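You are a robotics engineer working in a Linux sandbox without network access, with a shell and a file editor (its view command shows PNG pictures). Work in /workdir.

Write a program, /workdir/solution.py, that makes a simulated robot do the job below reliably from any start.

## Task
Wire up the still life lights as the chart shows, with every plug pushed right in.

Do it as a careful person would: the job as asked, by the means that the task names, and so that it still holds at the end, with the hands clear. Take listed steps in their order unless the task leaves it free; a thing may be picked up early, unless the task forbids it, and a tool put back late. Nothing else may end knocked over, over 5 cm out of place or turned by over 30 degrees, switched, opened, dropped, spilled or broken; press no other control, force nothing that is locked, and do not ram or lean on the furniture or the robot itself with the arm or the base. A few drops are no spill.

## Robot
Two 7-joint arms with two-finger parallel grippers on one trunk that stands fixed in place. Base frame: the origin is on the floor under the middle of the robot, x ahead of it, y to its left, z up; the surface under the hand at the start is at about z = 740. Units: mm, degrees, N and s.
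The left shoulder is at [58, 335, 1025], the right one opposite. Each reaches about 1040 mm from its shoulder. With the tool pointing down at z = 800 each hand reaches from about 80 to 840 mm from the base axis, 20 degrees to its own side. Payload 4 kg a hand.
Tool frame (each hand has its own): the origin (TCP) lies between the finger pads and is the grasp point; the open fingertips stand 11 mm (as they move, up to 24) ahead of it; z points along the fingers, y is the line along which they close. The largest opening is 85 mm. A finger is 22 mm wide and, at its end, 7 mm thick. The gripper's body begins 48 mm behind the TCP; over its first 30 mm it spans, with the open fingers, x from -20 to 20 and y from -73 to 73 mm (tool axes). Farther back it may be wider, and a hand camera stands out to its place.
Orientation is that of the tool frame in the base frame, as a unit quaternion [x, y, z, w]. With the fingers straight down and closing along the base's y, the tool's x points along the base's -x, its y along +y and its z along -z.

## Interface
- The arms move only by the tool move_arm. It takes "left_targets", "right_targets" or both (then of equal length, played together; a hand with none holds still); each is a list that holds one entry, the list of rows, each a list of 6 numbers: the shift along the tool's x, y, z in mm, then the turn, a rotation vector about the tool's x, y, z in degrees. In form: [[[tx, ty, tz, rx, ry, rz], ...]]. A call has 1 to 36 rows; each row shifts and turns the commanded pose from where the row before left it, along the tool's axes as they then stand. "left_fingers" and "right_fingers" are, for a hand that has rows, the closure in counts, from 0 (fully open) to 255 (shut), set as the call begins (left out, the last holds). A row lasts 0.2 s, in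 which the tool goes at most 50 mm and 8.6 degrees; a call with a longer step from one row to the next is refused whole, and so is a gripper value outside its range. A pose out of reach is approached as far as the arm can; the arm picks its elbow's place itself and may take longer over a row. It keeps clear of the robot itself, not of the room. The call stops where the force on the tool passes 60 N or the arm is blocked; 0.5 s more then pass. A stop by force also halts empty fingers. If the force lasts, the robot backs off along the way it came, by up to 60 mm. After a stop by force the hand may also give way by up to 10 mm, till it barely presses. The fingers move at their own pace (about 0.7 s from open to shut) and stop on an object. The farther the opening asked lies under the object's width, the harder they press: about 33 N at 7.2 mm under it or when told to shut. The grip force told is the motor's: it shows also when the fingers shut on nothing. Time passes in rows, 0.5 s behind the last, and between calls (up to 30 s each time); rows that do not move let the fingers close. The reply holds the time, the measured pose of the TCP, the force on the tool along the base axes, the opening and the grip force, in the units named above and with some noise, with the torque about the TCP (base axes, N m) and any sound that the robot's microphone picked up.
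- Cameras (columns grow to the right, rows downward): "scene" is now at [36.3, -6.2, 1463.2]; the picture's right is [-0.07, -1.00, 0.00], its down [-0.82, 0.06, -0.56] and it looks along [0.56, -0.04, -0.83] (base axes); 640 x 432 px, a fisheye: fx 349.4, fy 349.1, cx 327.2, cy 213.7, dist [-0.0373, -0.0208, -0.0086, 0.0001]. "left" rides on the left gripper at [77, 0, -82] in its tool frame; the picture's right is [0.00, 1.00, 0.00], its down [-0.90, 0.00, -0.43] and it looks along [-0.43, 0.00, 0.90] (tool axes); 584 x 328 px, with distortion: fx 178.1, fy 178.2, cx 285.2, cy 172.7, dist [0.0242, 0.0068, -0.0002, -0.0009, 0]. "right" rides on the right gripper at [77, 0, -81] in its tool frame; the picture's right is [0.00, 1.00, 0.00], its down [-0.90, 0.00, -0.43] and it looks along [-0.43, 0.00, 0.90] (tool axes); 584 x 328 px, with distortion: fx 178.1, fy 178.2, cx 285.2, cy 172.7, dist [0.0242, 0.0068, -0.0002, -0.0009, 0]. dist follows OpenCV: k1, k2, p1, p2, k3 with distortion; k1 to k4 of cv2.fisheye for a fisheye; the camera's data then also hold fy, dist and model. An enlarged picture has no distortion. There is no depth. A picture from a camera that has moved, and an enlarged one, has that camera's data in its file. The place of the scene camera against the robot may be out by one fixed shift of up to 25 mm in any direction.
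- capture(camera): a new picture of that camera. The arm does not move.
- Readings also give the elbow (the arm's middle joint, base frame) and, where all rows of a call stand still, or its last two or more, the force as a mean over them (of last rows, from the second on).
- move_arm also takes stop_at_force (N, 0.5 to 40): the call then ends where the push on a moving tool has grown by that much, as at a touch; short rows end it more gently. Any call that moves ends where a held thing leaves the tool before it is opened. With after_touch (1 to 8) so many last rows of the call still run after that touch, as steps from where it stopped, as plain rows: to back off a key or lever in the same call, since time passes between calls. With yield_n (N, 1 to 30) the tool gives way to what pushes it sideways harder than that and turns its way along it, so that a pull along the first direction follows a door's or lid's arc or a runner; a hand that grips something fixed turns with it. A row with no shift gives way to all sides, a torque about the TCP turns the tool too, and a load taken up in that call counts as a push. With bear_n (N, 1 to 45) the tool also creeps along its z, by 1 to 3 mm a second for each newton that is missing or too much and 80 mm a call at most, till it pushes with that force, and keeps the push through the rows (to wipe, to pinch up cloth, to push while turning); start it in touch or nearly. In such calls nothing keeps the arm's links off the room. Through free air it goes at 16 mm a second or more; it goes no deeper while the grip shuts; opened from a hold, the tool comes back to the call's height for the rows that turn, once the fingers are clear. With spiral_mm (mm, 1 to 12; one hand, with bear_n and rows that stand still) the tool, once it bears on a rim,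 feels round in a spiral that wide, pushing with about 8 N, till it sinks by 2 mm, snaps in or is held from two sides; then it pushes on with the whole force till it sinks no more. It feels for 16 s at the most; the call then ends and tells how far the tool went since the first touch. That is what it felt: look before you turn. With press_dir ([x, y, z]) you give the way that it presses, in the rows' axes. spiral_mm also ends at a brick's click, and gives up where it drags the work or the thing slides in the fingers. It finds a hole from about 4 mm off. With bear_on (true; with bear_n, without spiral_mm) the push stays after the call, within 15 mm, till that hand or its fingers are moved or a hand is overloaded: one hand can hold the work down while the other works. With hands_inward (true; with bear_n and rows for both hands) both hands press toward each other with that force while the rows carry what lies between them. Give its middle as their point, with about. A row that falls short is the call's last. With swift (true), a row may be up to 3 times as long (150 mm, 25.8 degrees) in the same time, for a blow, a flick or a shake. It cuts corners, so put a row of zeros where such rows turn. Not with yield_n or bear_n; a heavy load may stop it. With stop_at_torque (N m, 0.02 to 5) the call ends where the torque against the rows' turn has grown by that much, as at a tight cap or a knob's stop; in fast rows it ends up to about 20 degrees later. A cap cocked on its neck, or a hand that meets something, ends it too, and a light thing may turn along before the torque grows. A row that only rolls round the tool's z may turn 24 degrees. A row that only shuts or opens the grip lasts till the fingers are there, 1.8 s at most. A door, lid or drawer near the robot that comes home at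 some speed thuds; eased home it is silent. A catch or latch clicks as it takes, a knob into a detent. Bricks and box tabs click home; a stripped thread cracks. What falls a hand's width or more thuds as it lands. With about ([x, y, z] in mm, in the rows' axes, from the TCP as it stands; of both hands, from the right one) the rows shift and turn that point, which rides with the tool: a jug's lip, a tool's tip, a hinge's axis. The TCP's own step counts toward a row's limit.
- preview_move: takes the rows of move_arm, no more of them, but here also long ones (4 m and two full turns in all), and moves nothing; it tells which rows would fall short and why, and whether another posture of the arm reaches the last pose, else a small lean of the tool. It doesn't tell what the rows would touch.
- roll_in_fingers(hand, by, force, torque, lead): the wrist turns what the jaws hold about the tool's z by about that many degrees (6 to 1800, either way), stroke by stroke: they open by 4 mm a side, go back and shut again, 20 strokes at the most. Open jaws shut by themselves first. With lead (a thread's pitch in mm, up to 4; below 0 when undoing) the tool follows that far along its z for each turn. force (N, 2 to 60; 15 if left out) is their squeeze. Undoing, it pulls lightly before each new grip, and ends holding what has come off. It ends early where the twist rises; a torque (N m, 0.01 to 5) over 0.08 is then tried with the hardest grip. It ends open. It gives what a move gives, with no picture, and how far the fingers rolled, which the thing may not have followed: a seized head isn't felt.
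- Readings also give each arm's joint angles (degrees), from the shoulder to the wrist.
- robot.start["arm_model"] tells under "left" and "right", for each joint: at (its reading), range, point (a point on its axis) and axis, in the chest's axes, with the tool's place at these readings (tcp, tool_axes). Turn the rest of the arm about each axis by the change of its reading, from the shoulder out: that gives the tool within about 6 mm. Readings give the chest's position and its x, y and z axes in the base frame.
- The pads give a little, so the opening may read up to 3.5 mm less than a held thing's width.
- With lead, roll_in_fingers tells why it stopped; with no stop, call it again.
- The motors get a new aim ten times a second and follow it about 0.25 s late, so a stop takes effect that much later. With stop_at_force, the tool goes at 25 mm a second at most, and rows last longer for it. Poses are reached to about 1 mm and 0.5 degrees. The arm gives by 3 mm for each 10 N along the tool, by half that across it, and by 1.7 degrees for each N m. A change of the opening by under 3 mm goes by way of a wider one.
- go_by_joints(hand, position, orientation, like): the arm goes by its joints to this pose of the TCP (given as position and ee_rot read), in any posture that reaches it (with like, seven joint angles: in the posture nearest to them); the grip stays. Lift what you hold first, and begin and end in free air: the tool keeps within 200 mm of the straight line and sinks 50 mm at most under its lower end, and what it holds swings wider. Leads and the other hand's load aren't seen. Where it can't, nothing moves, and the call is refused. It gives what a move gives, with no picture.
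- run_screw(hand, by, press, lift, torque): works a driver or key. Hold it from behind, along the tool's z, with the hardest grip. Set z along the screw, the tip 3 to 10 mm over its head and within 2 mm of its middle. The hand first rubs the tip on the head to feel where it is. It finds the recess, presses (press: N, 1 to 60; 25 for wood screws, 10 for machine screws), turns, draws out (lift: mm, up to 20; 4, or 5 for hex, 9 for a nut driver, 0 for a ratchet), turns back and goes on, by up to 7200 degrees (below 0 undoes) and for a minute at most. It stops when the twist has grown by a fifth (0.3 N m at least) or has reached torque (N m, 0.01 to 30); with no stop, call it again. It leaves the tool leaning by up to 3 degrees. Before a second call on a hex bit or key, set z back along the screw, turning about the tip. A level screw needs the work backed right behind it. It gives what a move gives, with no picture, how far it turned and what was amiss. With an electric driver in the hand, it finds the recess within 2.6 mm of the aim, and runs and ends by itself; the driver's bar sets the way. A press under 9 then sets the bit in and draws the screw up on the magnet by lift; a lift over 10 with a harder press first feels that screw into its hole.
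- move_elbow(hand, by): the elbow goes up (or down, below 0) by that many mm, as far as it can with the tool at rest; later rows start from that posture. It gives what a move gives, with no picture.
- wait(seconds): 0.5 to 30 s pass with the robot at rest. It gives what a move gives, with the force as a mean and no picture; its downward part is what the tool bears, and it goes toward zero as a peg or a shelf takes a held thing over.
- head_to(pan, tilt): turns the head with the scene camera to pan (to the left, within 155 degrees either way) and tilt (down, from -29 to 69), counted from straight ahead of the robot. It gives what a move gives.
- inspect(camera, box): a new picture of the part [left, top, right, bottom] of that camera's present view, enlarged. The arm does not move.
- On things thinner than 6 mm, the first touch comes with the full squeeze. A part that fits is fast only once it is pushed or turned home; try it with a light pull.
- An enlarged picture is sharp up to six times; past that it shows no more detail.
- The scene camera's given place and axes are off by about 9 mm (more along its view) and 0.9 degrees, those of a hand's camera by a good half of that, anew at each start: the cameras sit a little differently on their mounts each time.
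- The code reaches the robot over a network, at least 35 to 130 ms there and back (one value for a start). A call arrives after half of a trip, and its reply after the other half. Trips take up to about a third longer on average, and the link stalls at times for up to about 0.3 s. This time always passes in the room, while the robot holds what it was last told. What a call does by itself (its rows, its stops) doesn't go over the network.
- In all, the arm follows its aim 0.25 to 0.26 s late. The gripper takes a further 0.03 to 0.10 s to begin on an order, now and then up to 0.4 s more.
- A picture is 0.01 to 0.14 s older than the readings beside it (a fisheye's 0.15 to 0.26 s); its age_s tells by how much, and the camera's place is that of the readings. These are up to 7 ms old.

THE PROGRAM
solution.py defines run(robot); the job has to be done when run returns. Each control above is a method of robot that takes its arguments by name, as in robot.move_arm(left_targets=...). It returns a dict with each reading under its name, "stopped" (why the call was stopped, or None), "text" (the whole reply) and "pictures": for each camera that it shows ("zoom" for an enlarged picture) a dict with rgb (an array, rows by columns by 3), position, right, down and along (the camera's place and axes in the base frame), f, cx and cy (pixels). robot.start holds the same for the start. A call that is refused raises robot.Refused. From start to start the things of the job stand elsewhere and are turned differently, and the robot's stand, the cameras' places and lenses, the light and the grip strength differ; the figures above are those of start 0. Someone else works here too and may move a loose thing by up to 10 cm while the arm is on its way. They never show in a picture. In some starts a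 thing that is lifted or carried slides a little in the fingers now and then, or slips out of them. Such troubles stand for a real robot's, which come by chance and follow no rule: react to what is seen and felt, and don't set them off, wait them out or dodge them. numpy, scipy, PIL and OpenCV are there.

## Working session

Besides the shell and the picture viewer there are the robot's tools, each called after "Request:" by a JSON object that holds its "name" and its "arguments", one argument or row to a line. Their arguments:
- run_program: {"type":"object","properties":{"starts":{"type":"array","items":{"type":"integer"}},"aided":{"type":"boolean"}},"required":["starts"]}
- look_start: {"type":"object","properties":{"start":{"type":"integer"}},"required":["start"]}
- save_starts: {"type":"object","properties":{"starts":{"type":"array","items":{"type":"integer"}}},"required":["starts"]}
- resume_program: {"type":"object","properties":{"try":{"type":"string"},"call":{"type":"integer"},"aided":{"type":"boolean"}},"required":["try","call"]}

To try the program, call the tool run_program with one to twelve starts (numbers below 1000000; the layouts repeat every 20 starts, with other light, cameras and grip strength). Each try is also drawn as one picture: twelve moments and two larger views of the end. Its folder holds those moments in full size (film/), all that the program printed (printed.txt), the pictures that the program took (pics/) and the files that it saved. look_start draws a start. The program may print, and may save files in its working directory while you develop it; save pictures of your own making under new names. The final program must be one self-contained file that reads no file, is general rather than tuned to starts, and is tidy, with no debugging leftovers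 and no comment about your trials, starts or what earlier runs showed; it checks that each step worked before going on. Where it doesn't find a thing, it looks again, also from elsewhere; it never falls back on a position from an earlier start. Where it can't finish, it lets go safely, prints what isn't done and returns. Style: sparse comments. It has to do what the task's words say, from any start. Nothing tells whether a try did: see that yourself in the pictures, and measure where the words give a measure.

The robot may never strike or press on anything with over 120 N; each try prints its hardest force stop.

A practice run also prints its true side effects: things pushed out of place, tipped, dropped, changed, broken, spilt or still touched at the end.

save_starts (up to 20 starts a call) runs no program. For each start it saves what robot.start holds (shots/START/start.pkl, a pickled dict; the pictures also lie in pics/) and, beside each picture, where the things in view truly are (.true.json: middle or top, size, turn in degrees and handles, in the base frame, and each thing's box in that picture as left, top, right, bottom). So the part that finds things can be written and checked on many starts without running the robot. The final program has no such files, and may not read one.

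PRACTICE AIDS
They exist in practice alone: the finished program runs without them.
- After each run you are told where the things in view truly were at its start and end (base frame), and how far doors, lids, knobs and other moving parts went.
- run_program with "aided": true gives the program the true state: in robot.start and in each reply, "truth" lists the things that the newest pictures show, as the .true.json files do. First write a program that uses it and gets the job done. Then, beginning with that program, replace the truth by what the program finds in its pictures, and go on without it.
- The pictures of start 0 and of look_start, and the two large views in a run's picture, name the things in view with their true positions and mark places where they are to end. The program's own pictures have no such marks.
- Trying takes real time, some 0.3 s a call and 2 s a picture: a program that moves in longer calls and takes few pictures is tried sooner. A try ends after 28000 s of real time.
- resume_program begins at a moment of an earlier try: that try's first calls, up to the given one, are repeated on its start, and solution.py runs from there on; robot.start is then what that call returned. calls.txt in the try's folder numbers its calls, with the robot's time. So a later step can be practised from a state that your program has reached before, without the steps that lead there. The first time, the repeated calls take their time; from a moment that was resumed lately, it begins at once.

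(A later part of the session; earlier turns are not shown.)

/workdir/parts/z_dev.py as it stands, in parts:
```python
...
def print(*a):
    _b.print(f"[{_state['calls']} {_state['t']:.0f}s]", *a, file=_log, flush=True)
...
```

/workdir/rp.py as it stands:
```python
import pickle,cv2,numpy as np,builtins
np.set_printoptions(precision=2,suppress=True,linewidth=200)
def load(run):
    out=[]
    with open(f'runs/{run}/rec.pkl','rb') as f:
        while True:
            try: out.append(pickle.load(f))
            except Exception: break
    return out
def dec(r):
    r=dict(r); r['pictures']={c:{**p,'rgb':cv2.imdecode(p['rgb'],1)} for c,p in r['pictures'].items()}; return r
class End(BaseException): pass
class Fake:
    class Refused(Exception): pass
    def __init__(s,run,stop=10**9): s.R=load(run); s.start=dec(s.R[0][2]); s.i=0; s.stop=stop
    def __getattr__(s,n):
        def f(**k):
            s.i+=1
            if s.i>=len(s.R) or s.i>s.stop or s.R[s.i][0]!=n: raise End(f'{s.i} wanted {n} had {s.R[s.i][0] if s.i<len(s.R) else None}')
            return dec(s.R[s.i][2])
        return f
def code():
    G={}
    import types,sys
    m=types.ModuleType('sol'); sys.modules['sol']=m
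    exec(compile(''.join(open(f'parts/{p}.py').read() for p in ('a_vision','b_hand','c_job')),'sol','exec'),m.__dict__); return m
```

```bash
cd /workdir; cat > t5.py <<'E'
from rp import *
for run in ('010_start31','010_start0'):
    R=load(run)
    for i,(n,k,r) in enumerate(R[:34]):
        if 'left_elbow' in r and (n=='start' or 'left_targets' in k): print(i,r['left_position'],r['left_elbow'],r['left_joint angles'],(r['stopped'] or '')[:110])
    print(max((r['left_elbow'][1],i) for i,(n,k,r) in enumerate(R) if 'left_elbow' in r))
import pickle
for i in range(20):
    s=pickle.load(open(f'shots/{i}/start.pkl','rb')); print(i,s['left_position'],s['left_elbow'],s['right_position'],s['right_elbow'],end=' | ' if i%2==0 else '\n')
E
python t5.py | cut -c1-250; python - <<'E'
import sys; sys.path.insert(0,'/workdir')
import os; os.chdir('/workdir')
from rp import *
R=load('010_start31'); a=dec(R[4][2])['pictures']['scene']['rgb']
R=load('010_start0'); b=dec(R[4][2])['pictures']['scene']['rgb']
cv2.imwrite('tmp/a.png',np.hstack([a,b])[:,:,::-1])
E
```

```text
0 [448.1, 102.6, 1075.5] [202.6, 298.1, 1417.9] [14.1, 21.0, -24.3, 77.0, 8.5, 83.7, 142.1] 
1 [324.0, 373.0, 1079.2] [84.0, 573.6, 1367.6] [-81.3, 36.2, -116.9, 104.6, 32.1, 93.2, 141.5] stopped in row 9 (left hand): the arm was blocked (upper arm on something outside); the commanded pose is now 
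5 [316.0, 392.7, 1080.3] [71.2, 585.2, 1359.4] [-84.1, 38.1, -118.9, 104.9, 33.5, 95.3, 142.8] stopped in row 3 (left hand): the arm was blocked (upper arm on something outside); the commanded pose is now 
8 [454.6, -94.5, 880.1] [317.6, 169.0, 1318.0] [32.9, 46.5, -45.8, 92.4, 70.1, 62.5, 72.6] 
10 [454.4, -94.5, 880.0] [317.6, 169.0, 1318.0] [32.9, 46.5, -45.8, 92.4, 70.1, 62.5, 72.6] 
11 [454.4, -94.5, 880.0] [317.6, 169.0, 1318.0] [32.9, 46.5, -45.8, 92.4, 70.1, 62.5, 72.6] 
12 [319.1, 374.1, 1061.7] [68.2, 584.2, 1358.6] [-85.0, 38.1, -120.6, 110.1, 34.2, 88.8, 139.6] stopped in row 15 (left hand): the arm was blocked (upper arm on something outside); the commanded pose is now
15 [454.4, -96.7, 881.5] [316.2, 173.5, 1321.6] [33.1, 46.1, -45.2, 92.0, 69.0, 61.8, 73.7] 
17 [454.4, -96.7, 881.7] [316.2, 173.5, 1321.6] [33.0, 46.1, -45.2, 92.0, 69.0, 61.8, 73.7] 
18 [454.3, -96.2, 881.9] [315.6, 174.2, 1321.4] [33.0, 46.1, -45.2, 92.1, 69.0, 61.7, 73.7] 
19 [309.4, 383.4, 1069.1] [52.7, 576.9, 1366.4] [-88.2, 36.2, -121.9, 109.6, 33.3, 90.3, 142.4] stopped in row 16 (left hand): the arm was blocked (upper arm on something outside); the commanded pose is now
22 [451.3, -93.9, 878.3] [317.1, 169.3, 1318.0] [33.1, 46.2, -45.2, 92.7, 69.4, 61.8, 73.1] 
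24 [510.8, -144.5, 847.3] [358.7, 109.2, 1226.1] [37.6, 61.9, -42.7, 55.8, 53.8, 77.7, 74.6] 
26 [514.1, -61.6, 843.7] [398.4, 262.4, 1267.8] [13.0, 55.4, -57.1, 86.5, 63.5, 57.1, 121.5] 
28 [498.9, -100.9, 815.3] [355.4, 162.0, 1267.8] [30.7, 54.9, -43.0, 86.7, 72.1, 57.6, 77.3] 
30 [528.8, -100.4, 894.6] [390.7, 194.4, 1244.2] [24.0, 59.0, -54.4, 58.0, 49.5, 79.3, 111.0] 
32 [306.7, 410.4, 1075.9] [43.4, 584.9, 1359.3] [-90.2, 37.9, -119.3, 106.2, 32.7, 93.7, 147.4] stopped in row 17 (left hand): the arm was blocked (upper arm on something outside); the commanded pose is now
33 [302.4, 424.0, 1081.8] [30.5, 572.6, 1367.1] [-93.4, 36.2, -119.4, 105.4, 32.7, 94.4, 151.9] stopped in row 3 (left hand): the arm was blocked (upper arm on something outside); the commanded pose is now 
(585.2, 5)
0 [492.7, 228.8, 1041.7] [227.5, 394.2, 1402.9] [-18.2, 26.3, -48.7, 82.7, 19.7, 79.9, 149.0] 
1 [301.1, 429.2, 1079.8] [0.4, 516.9, 1398.6] [-103.7, 28.7, -115.1, 105.1, 25.8, 88.1, 164.7] 
7 [575.1, 7.5, 881.4] [336.5, 251.9, 1328.3] [17.0, 44.1, -40.4, 92.9, 68.0, 50.3, 90.0] 
9 [599.2, -28.2, 845.3] [388.7, 194.5, 1251.6] [23.4, 57.9, -38.9, 63.5, 50.4, 69.5, 85.9] 
11 [611.3, 49.7, 844.1] [405.7, 343.7, 1264.7] [-1.0, 56.1, -55.2, 82.7, 58.3, 54.4, 141.3] 
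13 [590.8, 11.8, 816.2] [374.4, 248.1, 1291.9] [16.3, 51.4, -38.2, 91.1, 71.3, 46.6, 89.4] 
15 [621.7, 7.6, 894.3] [411.5, 262.5, 1245.8] [12.3, 59.3, -52.2, 55.5, 47.5, 78.6, 125.9] 
17 [301.8, 427.2, 1082.2] [14.1, 549.8, 1378.3] [-98.5, 33.1, -116.9, 104.7, 29.1, 91.5, 157.8] 
(640.6, 192)
0 [492.7, 228.8, 1041.7] [227.5, 394.2, 1402.9] [488.0, -239.2, 1029.4] [228.4, -410.4, 1401.0] | 1 [460.5, 288.6, 1062.5] [193.6, 449.8, 1402.9] [435.2, -148.7, 1074.0] [191.3, -347.7, 1424.1]
2 [444.2, 118.7, 1069.2] [202.5, 315.4, 1420.4] [394.7, -236.1, 1109.0] [138.5, -420.1, 1427.5] | 3 [476.5, 261.4, 1034.8] [192.0, 370.0, 1418.6] [438.7, -136.7, 1051.2] [205.0, -337.6, 1419.3]
4 [489.2, 236.6, 1022.5] [208.8, 355.4, 1416.5] [480.0, -255.3, 1073.4] [246.2, -467.0, 1377.1] | 5 [396.9, 232.1, 1101.8] [105.8, 346.4, 1444.3] [445.6, -113.0, 1084.0] [201.6, -310.8, 1423.3]
6 [491.4, 232.1, 1059.1] [214.6, 378.7, 1411.3] [435.1, -148.5, 1074.9] [192.5, -344.4, 1423.4] | 7 [531.8, 267.5, 1011.0] [297.6, 477.4, 1338.0] [501.1, -210.0, 1036.0] [258.4, -400.6, 1388.9]
8 [506.6, 196.7, 1039.3] [236.2, 346.7, 1406.7] [452.1, -301.7, 1097.6] [194.1, -479.2, 1393.9] | 9 [426.8, 171.3, 1067.5] [170.0, 346.6, 1431.2] [454.9, -297.7, 1045.0] [226.2, -511.7, 1364.5]
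10 [439.3, 135.3, 1113.6] [187.1, 319.1, 1425.4] [460.2, -288.9, 1067.4] [220.6, -491.0, 1378.0] | 11 [535.3, 93.9, 1022.1] [294.4, 292.1, 1371.8] [494.0, -386.8, 1042.6] [231.8, -215.5, 1391.8]
12 [468.9, 274.9, 1050.0] [176.4, 368.1, 1428.1] [427.4, -169.8, 1067.1] [181.7, -359.4, 1427.1] | 13 [403.2, 221.1, 1100.2] [112.7, 333.1, 1441.3] [519.6, -158.5, 1011.7] [278.1, -351.0, 1384.1]
14 [523.9, 144.3, 1028.6] [284.9, 347.1, 1382.2] [455.9, -295.9, 1109.1] [193.1, -465.2, 1402.9] | 15 [422.9, 180.4, 1063.8] [158.9, 338.6, 1434.0] [500.2, -212.5, 1020.9] [260.0, -403.8, 1388.4]
16 [400.0, 226.7, 1106.0] [110.7, 345.2, 1441.8] [440.4, -131.4, 1081.6] [196.1, -327.3, 1423.0] | 17 [422.9, 180.1, 1110.9] [150.2, 334.4, 1437.9] [526.5, -134.5, 1010.6] [289.1, -333.7, 1381.0]
18 [449.6, 96.7, 1074.3] [205.1, 292.9, 1414.6] [477.7, -259.4, 1083.1] [220.3, -434.4, 1399.6] | 19 [374.4, 35.0, 1029.3] [161.7, 250.1, 1427.8] [385.3, -251.1, 1112.9] [177.1, -484.3, 1396.9]
```

View /workdir/tmp/a.png

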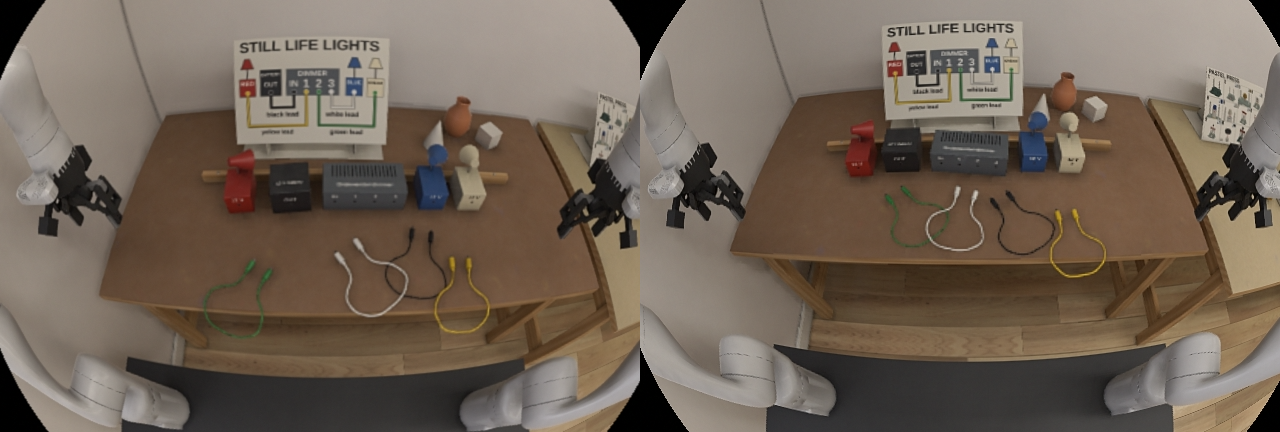

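```bash
cd /workdir && ls -la . parts runs && cat parts/a_vision.py
```

```text
.:
total 140
drwxr-xr-x  8 agent agent  4096 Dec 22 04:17 .
drwxr-xr-x 22 root  root   4096 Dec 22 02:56 ..
-rw-r--r--  1 agent agent  2686 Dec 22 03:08 ba0.py
-rwxr-xr-x  1 agent agent   207 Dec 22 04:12 lg.sh
-rw-r--r--  1 agent agent  2973 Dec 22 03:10 lib0.py
-rw-r--r--  1 agent agent   217 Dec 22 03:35 mk.py
-rw-r--r--  1 agent agent   589 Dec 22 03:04 mont.py
-rw-r--r--  1 agent agent  1367 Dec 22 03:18 ortho0.py
drwxr-xr-x  2 agent agent  4096 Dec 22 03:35 parts
drwxr-xr-x  2 agent agent  4096 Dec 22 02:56 pics
-rw-r--r--  1 agent agent   779 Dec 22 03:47 pv.py
-rw-r--r--  1 agent agent  1065 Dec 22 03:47 rp.py
drwxr-xr-x 26 agent agent  4096 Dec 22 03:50 runs
-rw-r--r--  1 agent agent   518 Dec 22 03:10 sheet.py
drwxr-xr-x 22 agent agent  4096 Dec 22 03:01 shots
-rw-r--r--  1 agent agent 41786 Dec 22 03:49 solution.py
drwxr-xr-x  3 agent agent  4096 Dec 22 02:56 start0
-rw-r--r--  1 agent agent   866 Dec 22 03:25 stats0.py
-rw-r--r--  1 agent agent  1377 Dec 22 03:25 stats1.py
-rw-r--r--  1 agent agent  1349 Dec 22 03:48 t3.py
-rw-r--r--  1 agent agent  1029 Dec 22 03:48 t4.py
-rw-r--r--  1 agent agent   567 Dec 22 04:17 t5.py
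-rw-r--r--  1 agent agent  1596 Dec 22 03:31 t_vis.py
-rw-r--r--  1 agent agent  2167 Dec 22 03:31 t_vis2.py
drwxr-xr-x  2 agent agent  4096 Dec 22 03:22 tmp

parts:
total 56
drwxr-xr-x 2 agent agent  4096 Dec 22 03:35 .
drwxr-xr-x 8 agent agent  4096 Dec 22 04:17 ..
-rw-r--r-- 1 agent agent 15389 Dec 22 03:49 a_vision.py
-rw-r--r-- 1 agent agent  6425 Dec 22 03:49 b_hand.py
-rw-r--r-- 1 agent agent 18728 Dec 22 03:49 c_job.py
-rw-r--r-- 1 agent agent  1244 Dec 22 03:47 z_dev.py

runs:
total 104
drwxr-xr-x 26 agent agent 4096 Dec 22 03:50 .
drwxr-xr-x  8 agent agent 4096 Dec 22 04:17 ..
drwxr-xr-x  4 agent agent 4096 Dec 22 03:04 002_start0
drwxr-xr-x  4 agent agent 4096 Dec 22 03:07 003_start0
drwxr-xr-x  4 agent agent 4096 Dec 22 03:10 004_start0
drwxr-xr-x  4 agent agent 4096 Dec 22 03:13 005_start0
drwxr-xr-x  4 agent agent 4096 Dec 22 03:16 006_start0
drwxr-xr-x  4 agent agent 4096 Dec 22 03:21 007_start21
drwxr-xr-x  4 agent agent 4096 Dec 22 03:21 007_start22
drwxr-xr-x  4 agent agent 4096 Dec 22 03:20 007_start23
drwxr-xr-x  4 agent agent 4096 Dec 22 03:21 007_start25
drwxr-xr-x  4 agent agent 4096 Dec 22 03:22 007_start27
drwxr-xr-x  4 agent agent 4096 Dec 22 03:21 007_start28
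drwxr-xr-x  4 agent agent 4096 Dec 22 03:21 007_start30
drwxr-xr-x  4 agent agent 4096 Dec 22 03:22 007_start31
drwxr-xr-x  4 agent agent 4096 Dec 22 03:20 007_start32
drwxr-xr-x  4 agent agent 4096 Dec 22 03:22 007_start35
drwxr-xr-x  4 agent agent 4096 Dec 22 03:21 007_start37
drwxr-xr-x  4 agent agent 4096 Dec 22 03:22 007_start39
drwxr-xr-x  4 agent agent 4096 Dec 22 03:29 008_start0
drwxr-xr-x  4 agent agent 4096 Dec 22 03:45 009_start0
drwxr-xr-x  4 agent agent 4096 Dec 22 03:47 009_start27
drwxr-xr-x  4 agent agent 4096 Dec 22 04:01 010_start0
drwxr-xr-x  4 agent agent 4096 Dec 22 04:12 010_start27
drwxr-xr-x  4 agent agent 4096 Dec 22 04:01 010_start31
drwxr-xr-x  4 agent agent 4096 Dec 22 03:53 010_start35
"""Wires up the still life lights, one plug at a time, guided by the scene and hand cameras."""
from dataclasses import dataclass, replace

import cv2
import numpy as np
from scipy import ndimage
from scipy.optimize import least_squares
from scipy.spatial.transform import Rotation

TABLE_Z = 740.0
SOCKET_Z = TABLE_Z + 40
PLUG_RADIUS, PLUG_HALF, PIN = 6.5, 13.0, 10.0
PLUG_Z = TABLE_Z + PLUG_RADIUS
FOOT_INSET = 3.5
UP = np.array([0.0, 0.0, 1.0])
CONTRAST = {"black": (-1, 0, 0), "white": (0, 0, 1), "yellow": (0, 1, -0.6), "green": (-0.8, 1, 0)}
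COLOURS = tuple(CONTRAST)


def ahead(yaw, pitch=0.0):
    a, b = np.radians([yaw, pitch])
    return np.array([np.cos(a) * np.cos(b), np.sin(a) * np.cos(b), np.sin(b)])


def wrap(angle):
    return (angle + 180) % 360 - 180


def at_height(point, z):
    return np.array([point[0], point[1], z], float)


def gap(a, b):
    return float(np.hypot(a[0] - b[0], a[1] - b[1]))


def ramp(x, zero, one):
    return np.clip((x - zero) / (one - zero), 0, 1)


@dataclass(eq=False)
class Device:
    """A box with sockets; face is the middle of its front at socket height, yaw points into it."""
    name: str
    colour: str
    width: float
    depth: float
    height: float
    sockets: dict
    face: np.ndarray = None
    yaw: float = 0.0

    def socket(self, name):
        return self.face + self.sockets[name] * ahead(self.yaw + 90)


@dataclass(eq=False)
class Plug:
    """centre is the middle of the plug's body; yaw and pitch give the way its pin points."""
    colour: str
    centre: np.ndarray
    yaw: float
    pitch: float = 0.0
    score: float = 0.0

    @property
    def axis(self):
        return ahead(self.yaw, self.pitch)


# ---------------------------------------------------------------- pictures

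def table_tone(rgb):
    """Log colour of the table: the commonest warm tone in the picture."""
    tones = np.log(rgb.reshape(-1, 3)[::7] + 6.0)
    chroma = tones[:, [0, 2]] - tones[:, [1]]
    keep = (chroma[:, 0] > 0.08) & (chroma[:, 1] < -0.08) & (tones[:, 1] > 3.7)
    for reach in (0.15, 0.07, 0.04):
        if not keep.any():
            return np.median(tones, 0)
        keep &= np.linalg.norm(chroma - np.median(chroma[keep], 0), axis=1) < reach
    return np.median(tones[keep] if keep.any() else tones, 0)


def shade(rgb, tone, colour):
    """How surely each pixel has that colour (0 to 1), judged against the table's tone."""
    rel = np.log(rgb + 6.0) - tone.astype(np.float32)
    red, blue, light = rel[..., 0] - rel[..., 1], rel[..., 2] - rel[..., 1], rel.mean(-1)
    cool = blue - red
    neutral = ramp(cool, 0.08, 0.24) * ramp(cool, 0.85, 0.7) * ramp(red, -0.45, -0.35)
    masks = {
        "table": lambda: ramp(np.hypot(red, blue), 0.17, 0.08),
        "green": lambda: ramp(red, -0.2, -0.55) * ramp(blue, 0.15, 0.0),
        "yellow": lambda: ramp(blue, -0.25, -0.6) * ramp(red, 0.16, 0.06) * ramp(red, -0.45, -0.3),
        "white": lambda: neutral * ramp(light, -0.05, 0.25),
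        "black": lambda: neutral * ramp(light, -0.15, -0.4),
        "grey": lambda: neutral * ramp(light, 0.35, 0.15),
        "red": lambda: ramp(red, 0.2, 0.5),
        "blue": lambda: ramp(cool, 0.55, 0.9) * ramp(blue, 0.2, 0.35),
        "cream": lambda: ramp(cool, 0.06, 0.16) * ramp(cool, 0.38, 0.3) * ramp(light, -0.3, 0.0),
    }
    return masks[colour]() * (rgb.max(-1) > 0)


class View:
    """A picture and its camera; fix is the mount's error (shift in mm, turn in degrees)."""

    def __init__(self, picture, fix=np.zeros(6), tone=None):
        self.picture = picture
        axes = Rotation.from_matrix(np.array([picture[k] for k in ("right", "down", "along")]).T)
        self.origin = np.asarray(picture["position"]) + axes.apply(np.array(fix[:3]))
        self.axes = (axes * Rotation.from_rotvec(fix[3:], degrees=True)).as_matrix()
        self.f, self.middle = picture["f"], np.array([picture["cx"], picture["cy"]])
        self.tone = tone
        self.rgb = picture["rgb"].astype(np.float32) + 0.5
        self.masked = self.rgb.copy()

    def blank(self, points):
        """Marks the convex hull of these points as unseen."""
        hull = cv2.convexHull(np.clip(self.pixel(points), -9000, 9000).astype(np.int32))
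        cv2.fillConvexPoly(self.masked, hull, (np.nan,) * 3)

    def pixel(self, points):
        v = (np.asarray(points) - self.origin) @ self.axes
        xy = v[..., :2] / np.maximum(v[..., 2:], 1e-3)
        if self.picture.get("model") == "fisheye":
            r = np.linalg.norm(xy, axis=-1, keepdims=True) + 1e-9
            t = np.arctan(r)
            xy = xy / r * t * np.polyval([*self.picture["dist"][::-1], 1], t * t)
        return self.middle + self.f * xy

    def hit(self, pixel, z):
        ray = self.axes @ np.append((pixel - self.middle) / self.f, 1)
        return self.origin + ray * (z - self.origin[2]) / ray[2]

    def colours_at(self, pixels, masked=False):
        u, v = np.moveaxis(np.clip(pixels, -50, 5000).astype(np.float32), -1, 0)
        image = self.masked if masked else self.rgb
        return np.nan_to_num(cv2.remap(image, u, v, cv2.INTER_LINEAR, borderValue=(np.nan,) * 3))

    def sample(self, points, masked=True):
        return self.colours_at(self.pixel(points), masked)

    def px_per_mm(self, point):
        return self.f / ((point - self.origin) @ self.axes[:, 2])


class Plan:
    """Views redrawn as seen from straight above at height z; rows run along x, columns along y."""

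    def __init__(self, views, low, high, z, step):
        self.low, self.step, self.tone = at_height(low, z), step, views[0].tone
        xs, ys = (np.arange(low[i], high[i], step) for i in (0, 1))
        self.points = np.stack(np.broadcast_arrays(xs[:, None], ys[None], z), -1)
        self.rgb = views[0].sample(self.points)
        for view in views[1:]:
            self.rgb = np.where(self.rgb.max(-1, keepdims=True) > 0, self.rgb, view.sample(self.points))
        self.masks = {}

    def mask(self, colour):
        if colour not in self.masks:
            self.masks[colour] = shade(self.rgb, self.tone, colour).astype(np.float32)
        return self.masks[colour]

    def value(self, image, points):
        index = (np.asarray(points)[..., :2] - self.low[:2]) / self.step
        return ndimage.map_coordinates(image, np.moveaxis(index, -1, 0), order=1)

    def match(self, image, patches, yaws, allowed):
        """Best (score, point, yaw) of a pattern of weighted patches (back, front, right, left, weight)."""
        if not allowed.any():
            return -1.0, None, 0.0
        n = int(max(np.hypot(max(map(abs, p[:2])), max(map(abs, p[2:4]))) for p in patches) / self.step) + 1
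        rows, columns = np.nonzero(allowed)
        crop = np.s_[max(rows.min() - n, 0):rows.max() + n + 1, max(columns.min() - n, 0):columns.max() + n + 1]
        x, y = np.mgrid[-n:n + 1, -n:n + 1] * self.step
        best = -1.0, None, 0.0
        for yaw in yaws:
            c, s = ahead(yaw)[:2]
            u, w = x * c + y * s, y * c - x * s
            kernel = np.zeros(u.shape, np.float32)
            for back, front, right, left, weight in patches:
                depth = np.minimum(np.minimum(u - back, front - u), np.minimum(w - right, left - w))
                inside = np.clip(depth / self.step + 0.5, 0, 1)
                kernel += weight * inside / inside.sum()
            score = cv2.filter2D(image[crop], -1, kernel, borderType=cv2.BORDER_CONSTANT)
            score[~allowed[crop]] = -1
            peak = np.unravel_index(score.argmax(), score.shape)
            if score[peak] > best[0]:
                best = float(score[peak]), self.points[crop][peak], float(yaw)
        return best

    def within(self, point, reach):
        return np.linalg.norm(self.points[..., :2] - point[:2], axis=-1) <= reach


def mirrored(back, front, inner, outer, weight):
    return [(back, front, inner, outer, weight / 2), (back, front, -outer, -inner, weight / 2)]


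def match_device(plan, device, yaws, allowed, rim):
    """Finds the foot of a device's front in a plan of the table top; rim is the width of the edge bands."""
    half = device.width / 2
    patches = [(0, rim, -half, half, 0.2), (-rim, 0, -half, half, -0.2),
               (rim, 25, -half + 12, half - 12, 0.15),
               *mirrored(1, 6, half - 9, half - 1, 0.15), *mirrored(1, 6, half + 2, half + 10, -0.3)]
    return plan.match(plan.mask(device.colour) - plan.mask("table"), patches, yaws, allowed)


def find_ring(view, near, yaw, sideways, upward):
    """Pixel of the socket's ring on an upright face, or None."""
    step = 0.2
    up, side = (np.arange(-r - 5.6, r + 5.7, step) for r in (upward, sideways))
    points = near + up[:, None, None] * UP + side[None, :, None] * ahead(yaw + 90)
    grey = np.sqrt(view.sample(points, masked=False).mean(-1)).astype(np.float32)
    r = np.hypot(*np.mgrid[-27:28, -27:28]) * step
    blur = np.hypot(0.15, 0.75 / view.px_per_mm(near)) / step
    disc, ring = (ndimage.gaussian_filter(m.astype(np.float32), blur) for m in (r < 3.2, (r >= 3.2) & (r < 3.75)))
    score = np.max([cv2.matchTemplate(grey, k * ring - disc, cv2.TM_CCOEFF_NORMED) for k in (-0.5, 1, 3, 10)], 0)
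    i, j = np.unravel_index(score.argmax(), score.shape)
    return view.pixel(points[i + 27, j + 27]) if score[i, j] > 0.7 else None


def find_plugs(plan, colour, allowed, slack):
    """Plugs of a colour in a plan, best first; slack allows for the outline's growth in a slanted view."""
    mask = plan.mask(colour)
    patches = [*mirrored(-12, 12, 3.5, 6, 1.0), *mirrored(-12, 12, 7.5 + slack, 10.5 + slack, -0.7),
               *mirrored(14 + slack, 18 + slack, 3.5, 7, -0.3), (25, 33, -4, 4, -0.25),
               (-30, -14, -2, 2, 0.3), *mirrored(-22 - slack, -15 - slack, 5, 8, -0.2)]
    thick = ndimage.gaussian_filter(mask, 3 / plan.step) > 0.65
    labels, count = ndimage.label(thick & allowed)
    plugs = []
    for label in range(1, count + 1):
        blob = labels == label
        if not 20 < blob.sum() * plan.step ** 2 < 2500:
            continue
        blob = ndimage.binary_dilation(blob, iterations=int(3 / plan.step))
        for _ in range(2):
            score, point, yaw = plan.match(mask, patches, range(-180, 180, 10), blob)
            if score < 0.7:
                break
            score, point, yaw = plan.match(mask, patches, yaw + np.arange(-6, 7, 2), plan.within(point, 3))
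            if all(gap(point, p.centre) > 12 for p in plugs):
                plugs.append(Plug(colour, point, wrap(yaw), score=score))
            offset = plan.points - point
            blob &= (np.abs(offset @ ahead(yaw)) > 24) | (np.abs(offset @ ahead(yaw + 90)) > 11)
    return sorted(plugs, key=lambda p: -p.score)


def body_outline(view, pose):
    """Corners and outward normals of the outline of a plug's body at pose (x, y, z, yaw, pitch)."""
    axis, side = ahead(pose[3], pose[4]), ahead(pose[3] + 90)
    turn = np.linspace(0, 2 * np.pi, 24, endpoint=False)[:, None]
    rim = PLUG_RADIUS * (np.cos(turn) * side + np.sin(turn) * np.cross(axis, side))
    pixels = view.pixel(pose[:3] + np.vstack([rim + PLUG_HALF * axis, rim - PLUG_HALF * axis]))
    corners = pixels[cv2.convexHull(pixels.astype(np.float32), returnPoints=False)[:, 0]]
    edges = np.roll(corners, -1, 0) - corners
    normals = edges[:, ::-1] * [1, -1] / np.linalg.norm(edges, axis=1, keepdims=True)
    return corners, normals


def outline_edges(view, colour, pose, reach):
    """Pixels where the plug's colour ends, sought across the expected outline."""
    corners, normals = body_outline(view, pose)
    lengths = np.linalg.norm(np.roll(corners, -1, 0) - corners, axis=1)
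    ends = np.cumsum(lengths)
    along = np.linspace(0, ends[-1], 90, endpoint=False)
    k = np.searchsorted(ends, along, side="right")
    starts = corners[k] + normals[k, ::-1] * [-1, 1] * (along - ends[k] + lengths[k])[:, None]
    scale = view.px_per_mm(pose[:3])
    offsets = np.arange(-reach - 1, reach + 1.01, 0.1) * scale
    rgb = view.colours_at(starts[:, None] + offsets[None, :, None] * normals[k][:, None])
    own = shade(rgb, view.tone, colour)
    tint = rgb / np.exp(view.tone) @ CONTRAST[colour]
    fall = -ndimage.gaussian_filter1d(tint, 3, axis=1, order=1)[:, 10:-10]
    fall *= (own[:, :-20] - own[:, 20:]) > 0.4
    side = ahead(pose[3] + 90)
    slant = side @ (view.origin - pose[:3]) / (view.origin[2] - pose[2])
    if colour == "black" and abs(slant) > 0.08:  # the near flank merges with its shadow
        near = view.pixel(pose[:3] + np.sign(slant) * side) - view.pixel(pose[:3])
        fall[normals[k] @ near > 0.5 * np.linalg.norm(near)] = 0
    best = fall.argmax(1)
    return (starts + offsets[best + 10, None] * normals[k])[fall.max(1) > 0]


def fit_plug(views, plug, give):
    """Fits the body's outline in all views; give is how freely height and pitch may change. Returns plug, misfit."""
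    start = np.array([*plug.centre, plug.yaw, plug.pitch, 0])
    pose, freedom = start.copy(), np.array([20, 20, give, 40, 3 * give, 1])
    for reach in (3.5, 2.5, 1.5):
        edges = [outline_edges(view, plug.colour, pose, reach) for view in views]
        if min(map(len, edges)) < 20:
            return plug, np.inf

        def misfit(p):
            out = [(p - start) / freedom]
            for view, points in zip(views, edges):
                corners, normals = body_outline(view, p)
                out.append((points @ normals.T - (corners * normals).sum(1)).max(1) / view.px_per_mm(p[:3]) - p[5])
            return np.concatenate(out)

        fit = least_squares(misfit, pose, loss="soft_l1", f_scale=0.25, x_scale=[1, 1, 1, 4, 4, 1], max_nfev=25)
        pose = fit.x
    return Plug(plug.colour, pose[:3], wrap(pose[3]), pose[4], plug.score), float(np.median(np.abs(fit.fun[6:])))


def sight_device(view, device, reach):
    """Looks for a device near its last place in a hand view. Returns its face, yaw and the pixels of its rings."""
    span = device.width / 2 + reach + 15
    plan = Plan([view], device.face[:2] - [reach + 60, span], device.face[:2] + [reach + 60, span], TABLE_Z, 1.0)
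    score, point, yaw = match_device(plan, device, device.yaw + np.arange(-18, 19, 3), plan.within(device.face, reach), 4)
    if score < 0.45:
        return None
    _, point, yaw = match_device(plan, device, yaw + np.arange(-2.5, 2.6, 0.5), plan.within(point, 4), 2)
    face = at_height(point, SOCKET_Z) - FOOT_INSET * ahead(yaw)
    rings = {name: find_ring(view, face + side * ahead(yaw + 90), yaw, 7, 5) for name, side in device.sockets.items()}
    return face, yaw, {name: pixel for name, pixel in rings.items() if pixel is not None}


def fit_mount(sightings, device):
    """The hand camera's mounting error and the device's place that explain all ring sightings best."""
    def misfit(x):
        out = [x[:6] / [30, 30, 30, 4, 4, 4]]
        for picture, rings in sightings:
            view = View(picture, x[:6])
            for name, pixel in rings.items():
                socket = at_height(x[6:8], SOCKET_Z) + device.sockets[name] * ahead(x[8] + 90)
                out.append(view.pixel(socket) - pixel)
        return np.concatenate(out)

    fit = least_squares(misfit, [0] * 6 + [*device.face[:2], device.yaw], loss="soft_l1", f_scale=0.5)
    return fit.x[:6], at_height(fit.x[6:8], SOCKET_Z), fit.x[8], float(np.percentile(np.abs(fit.fun[6:]), 85))
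```

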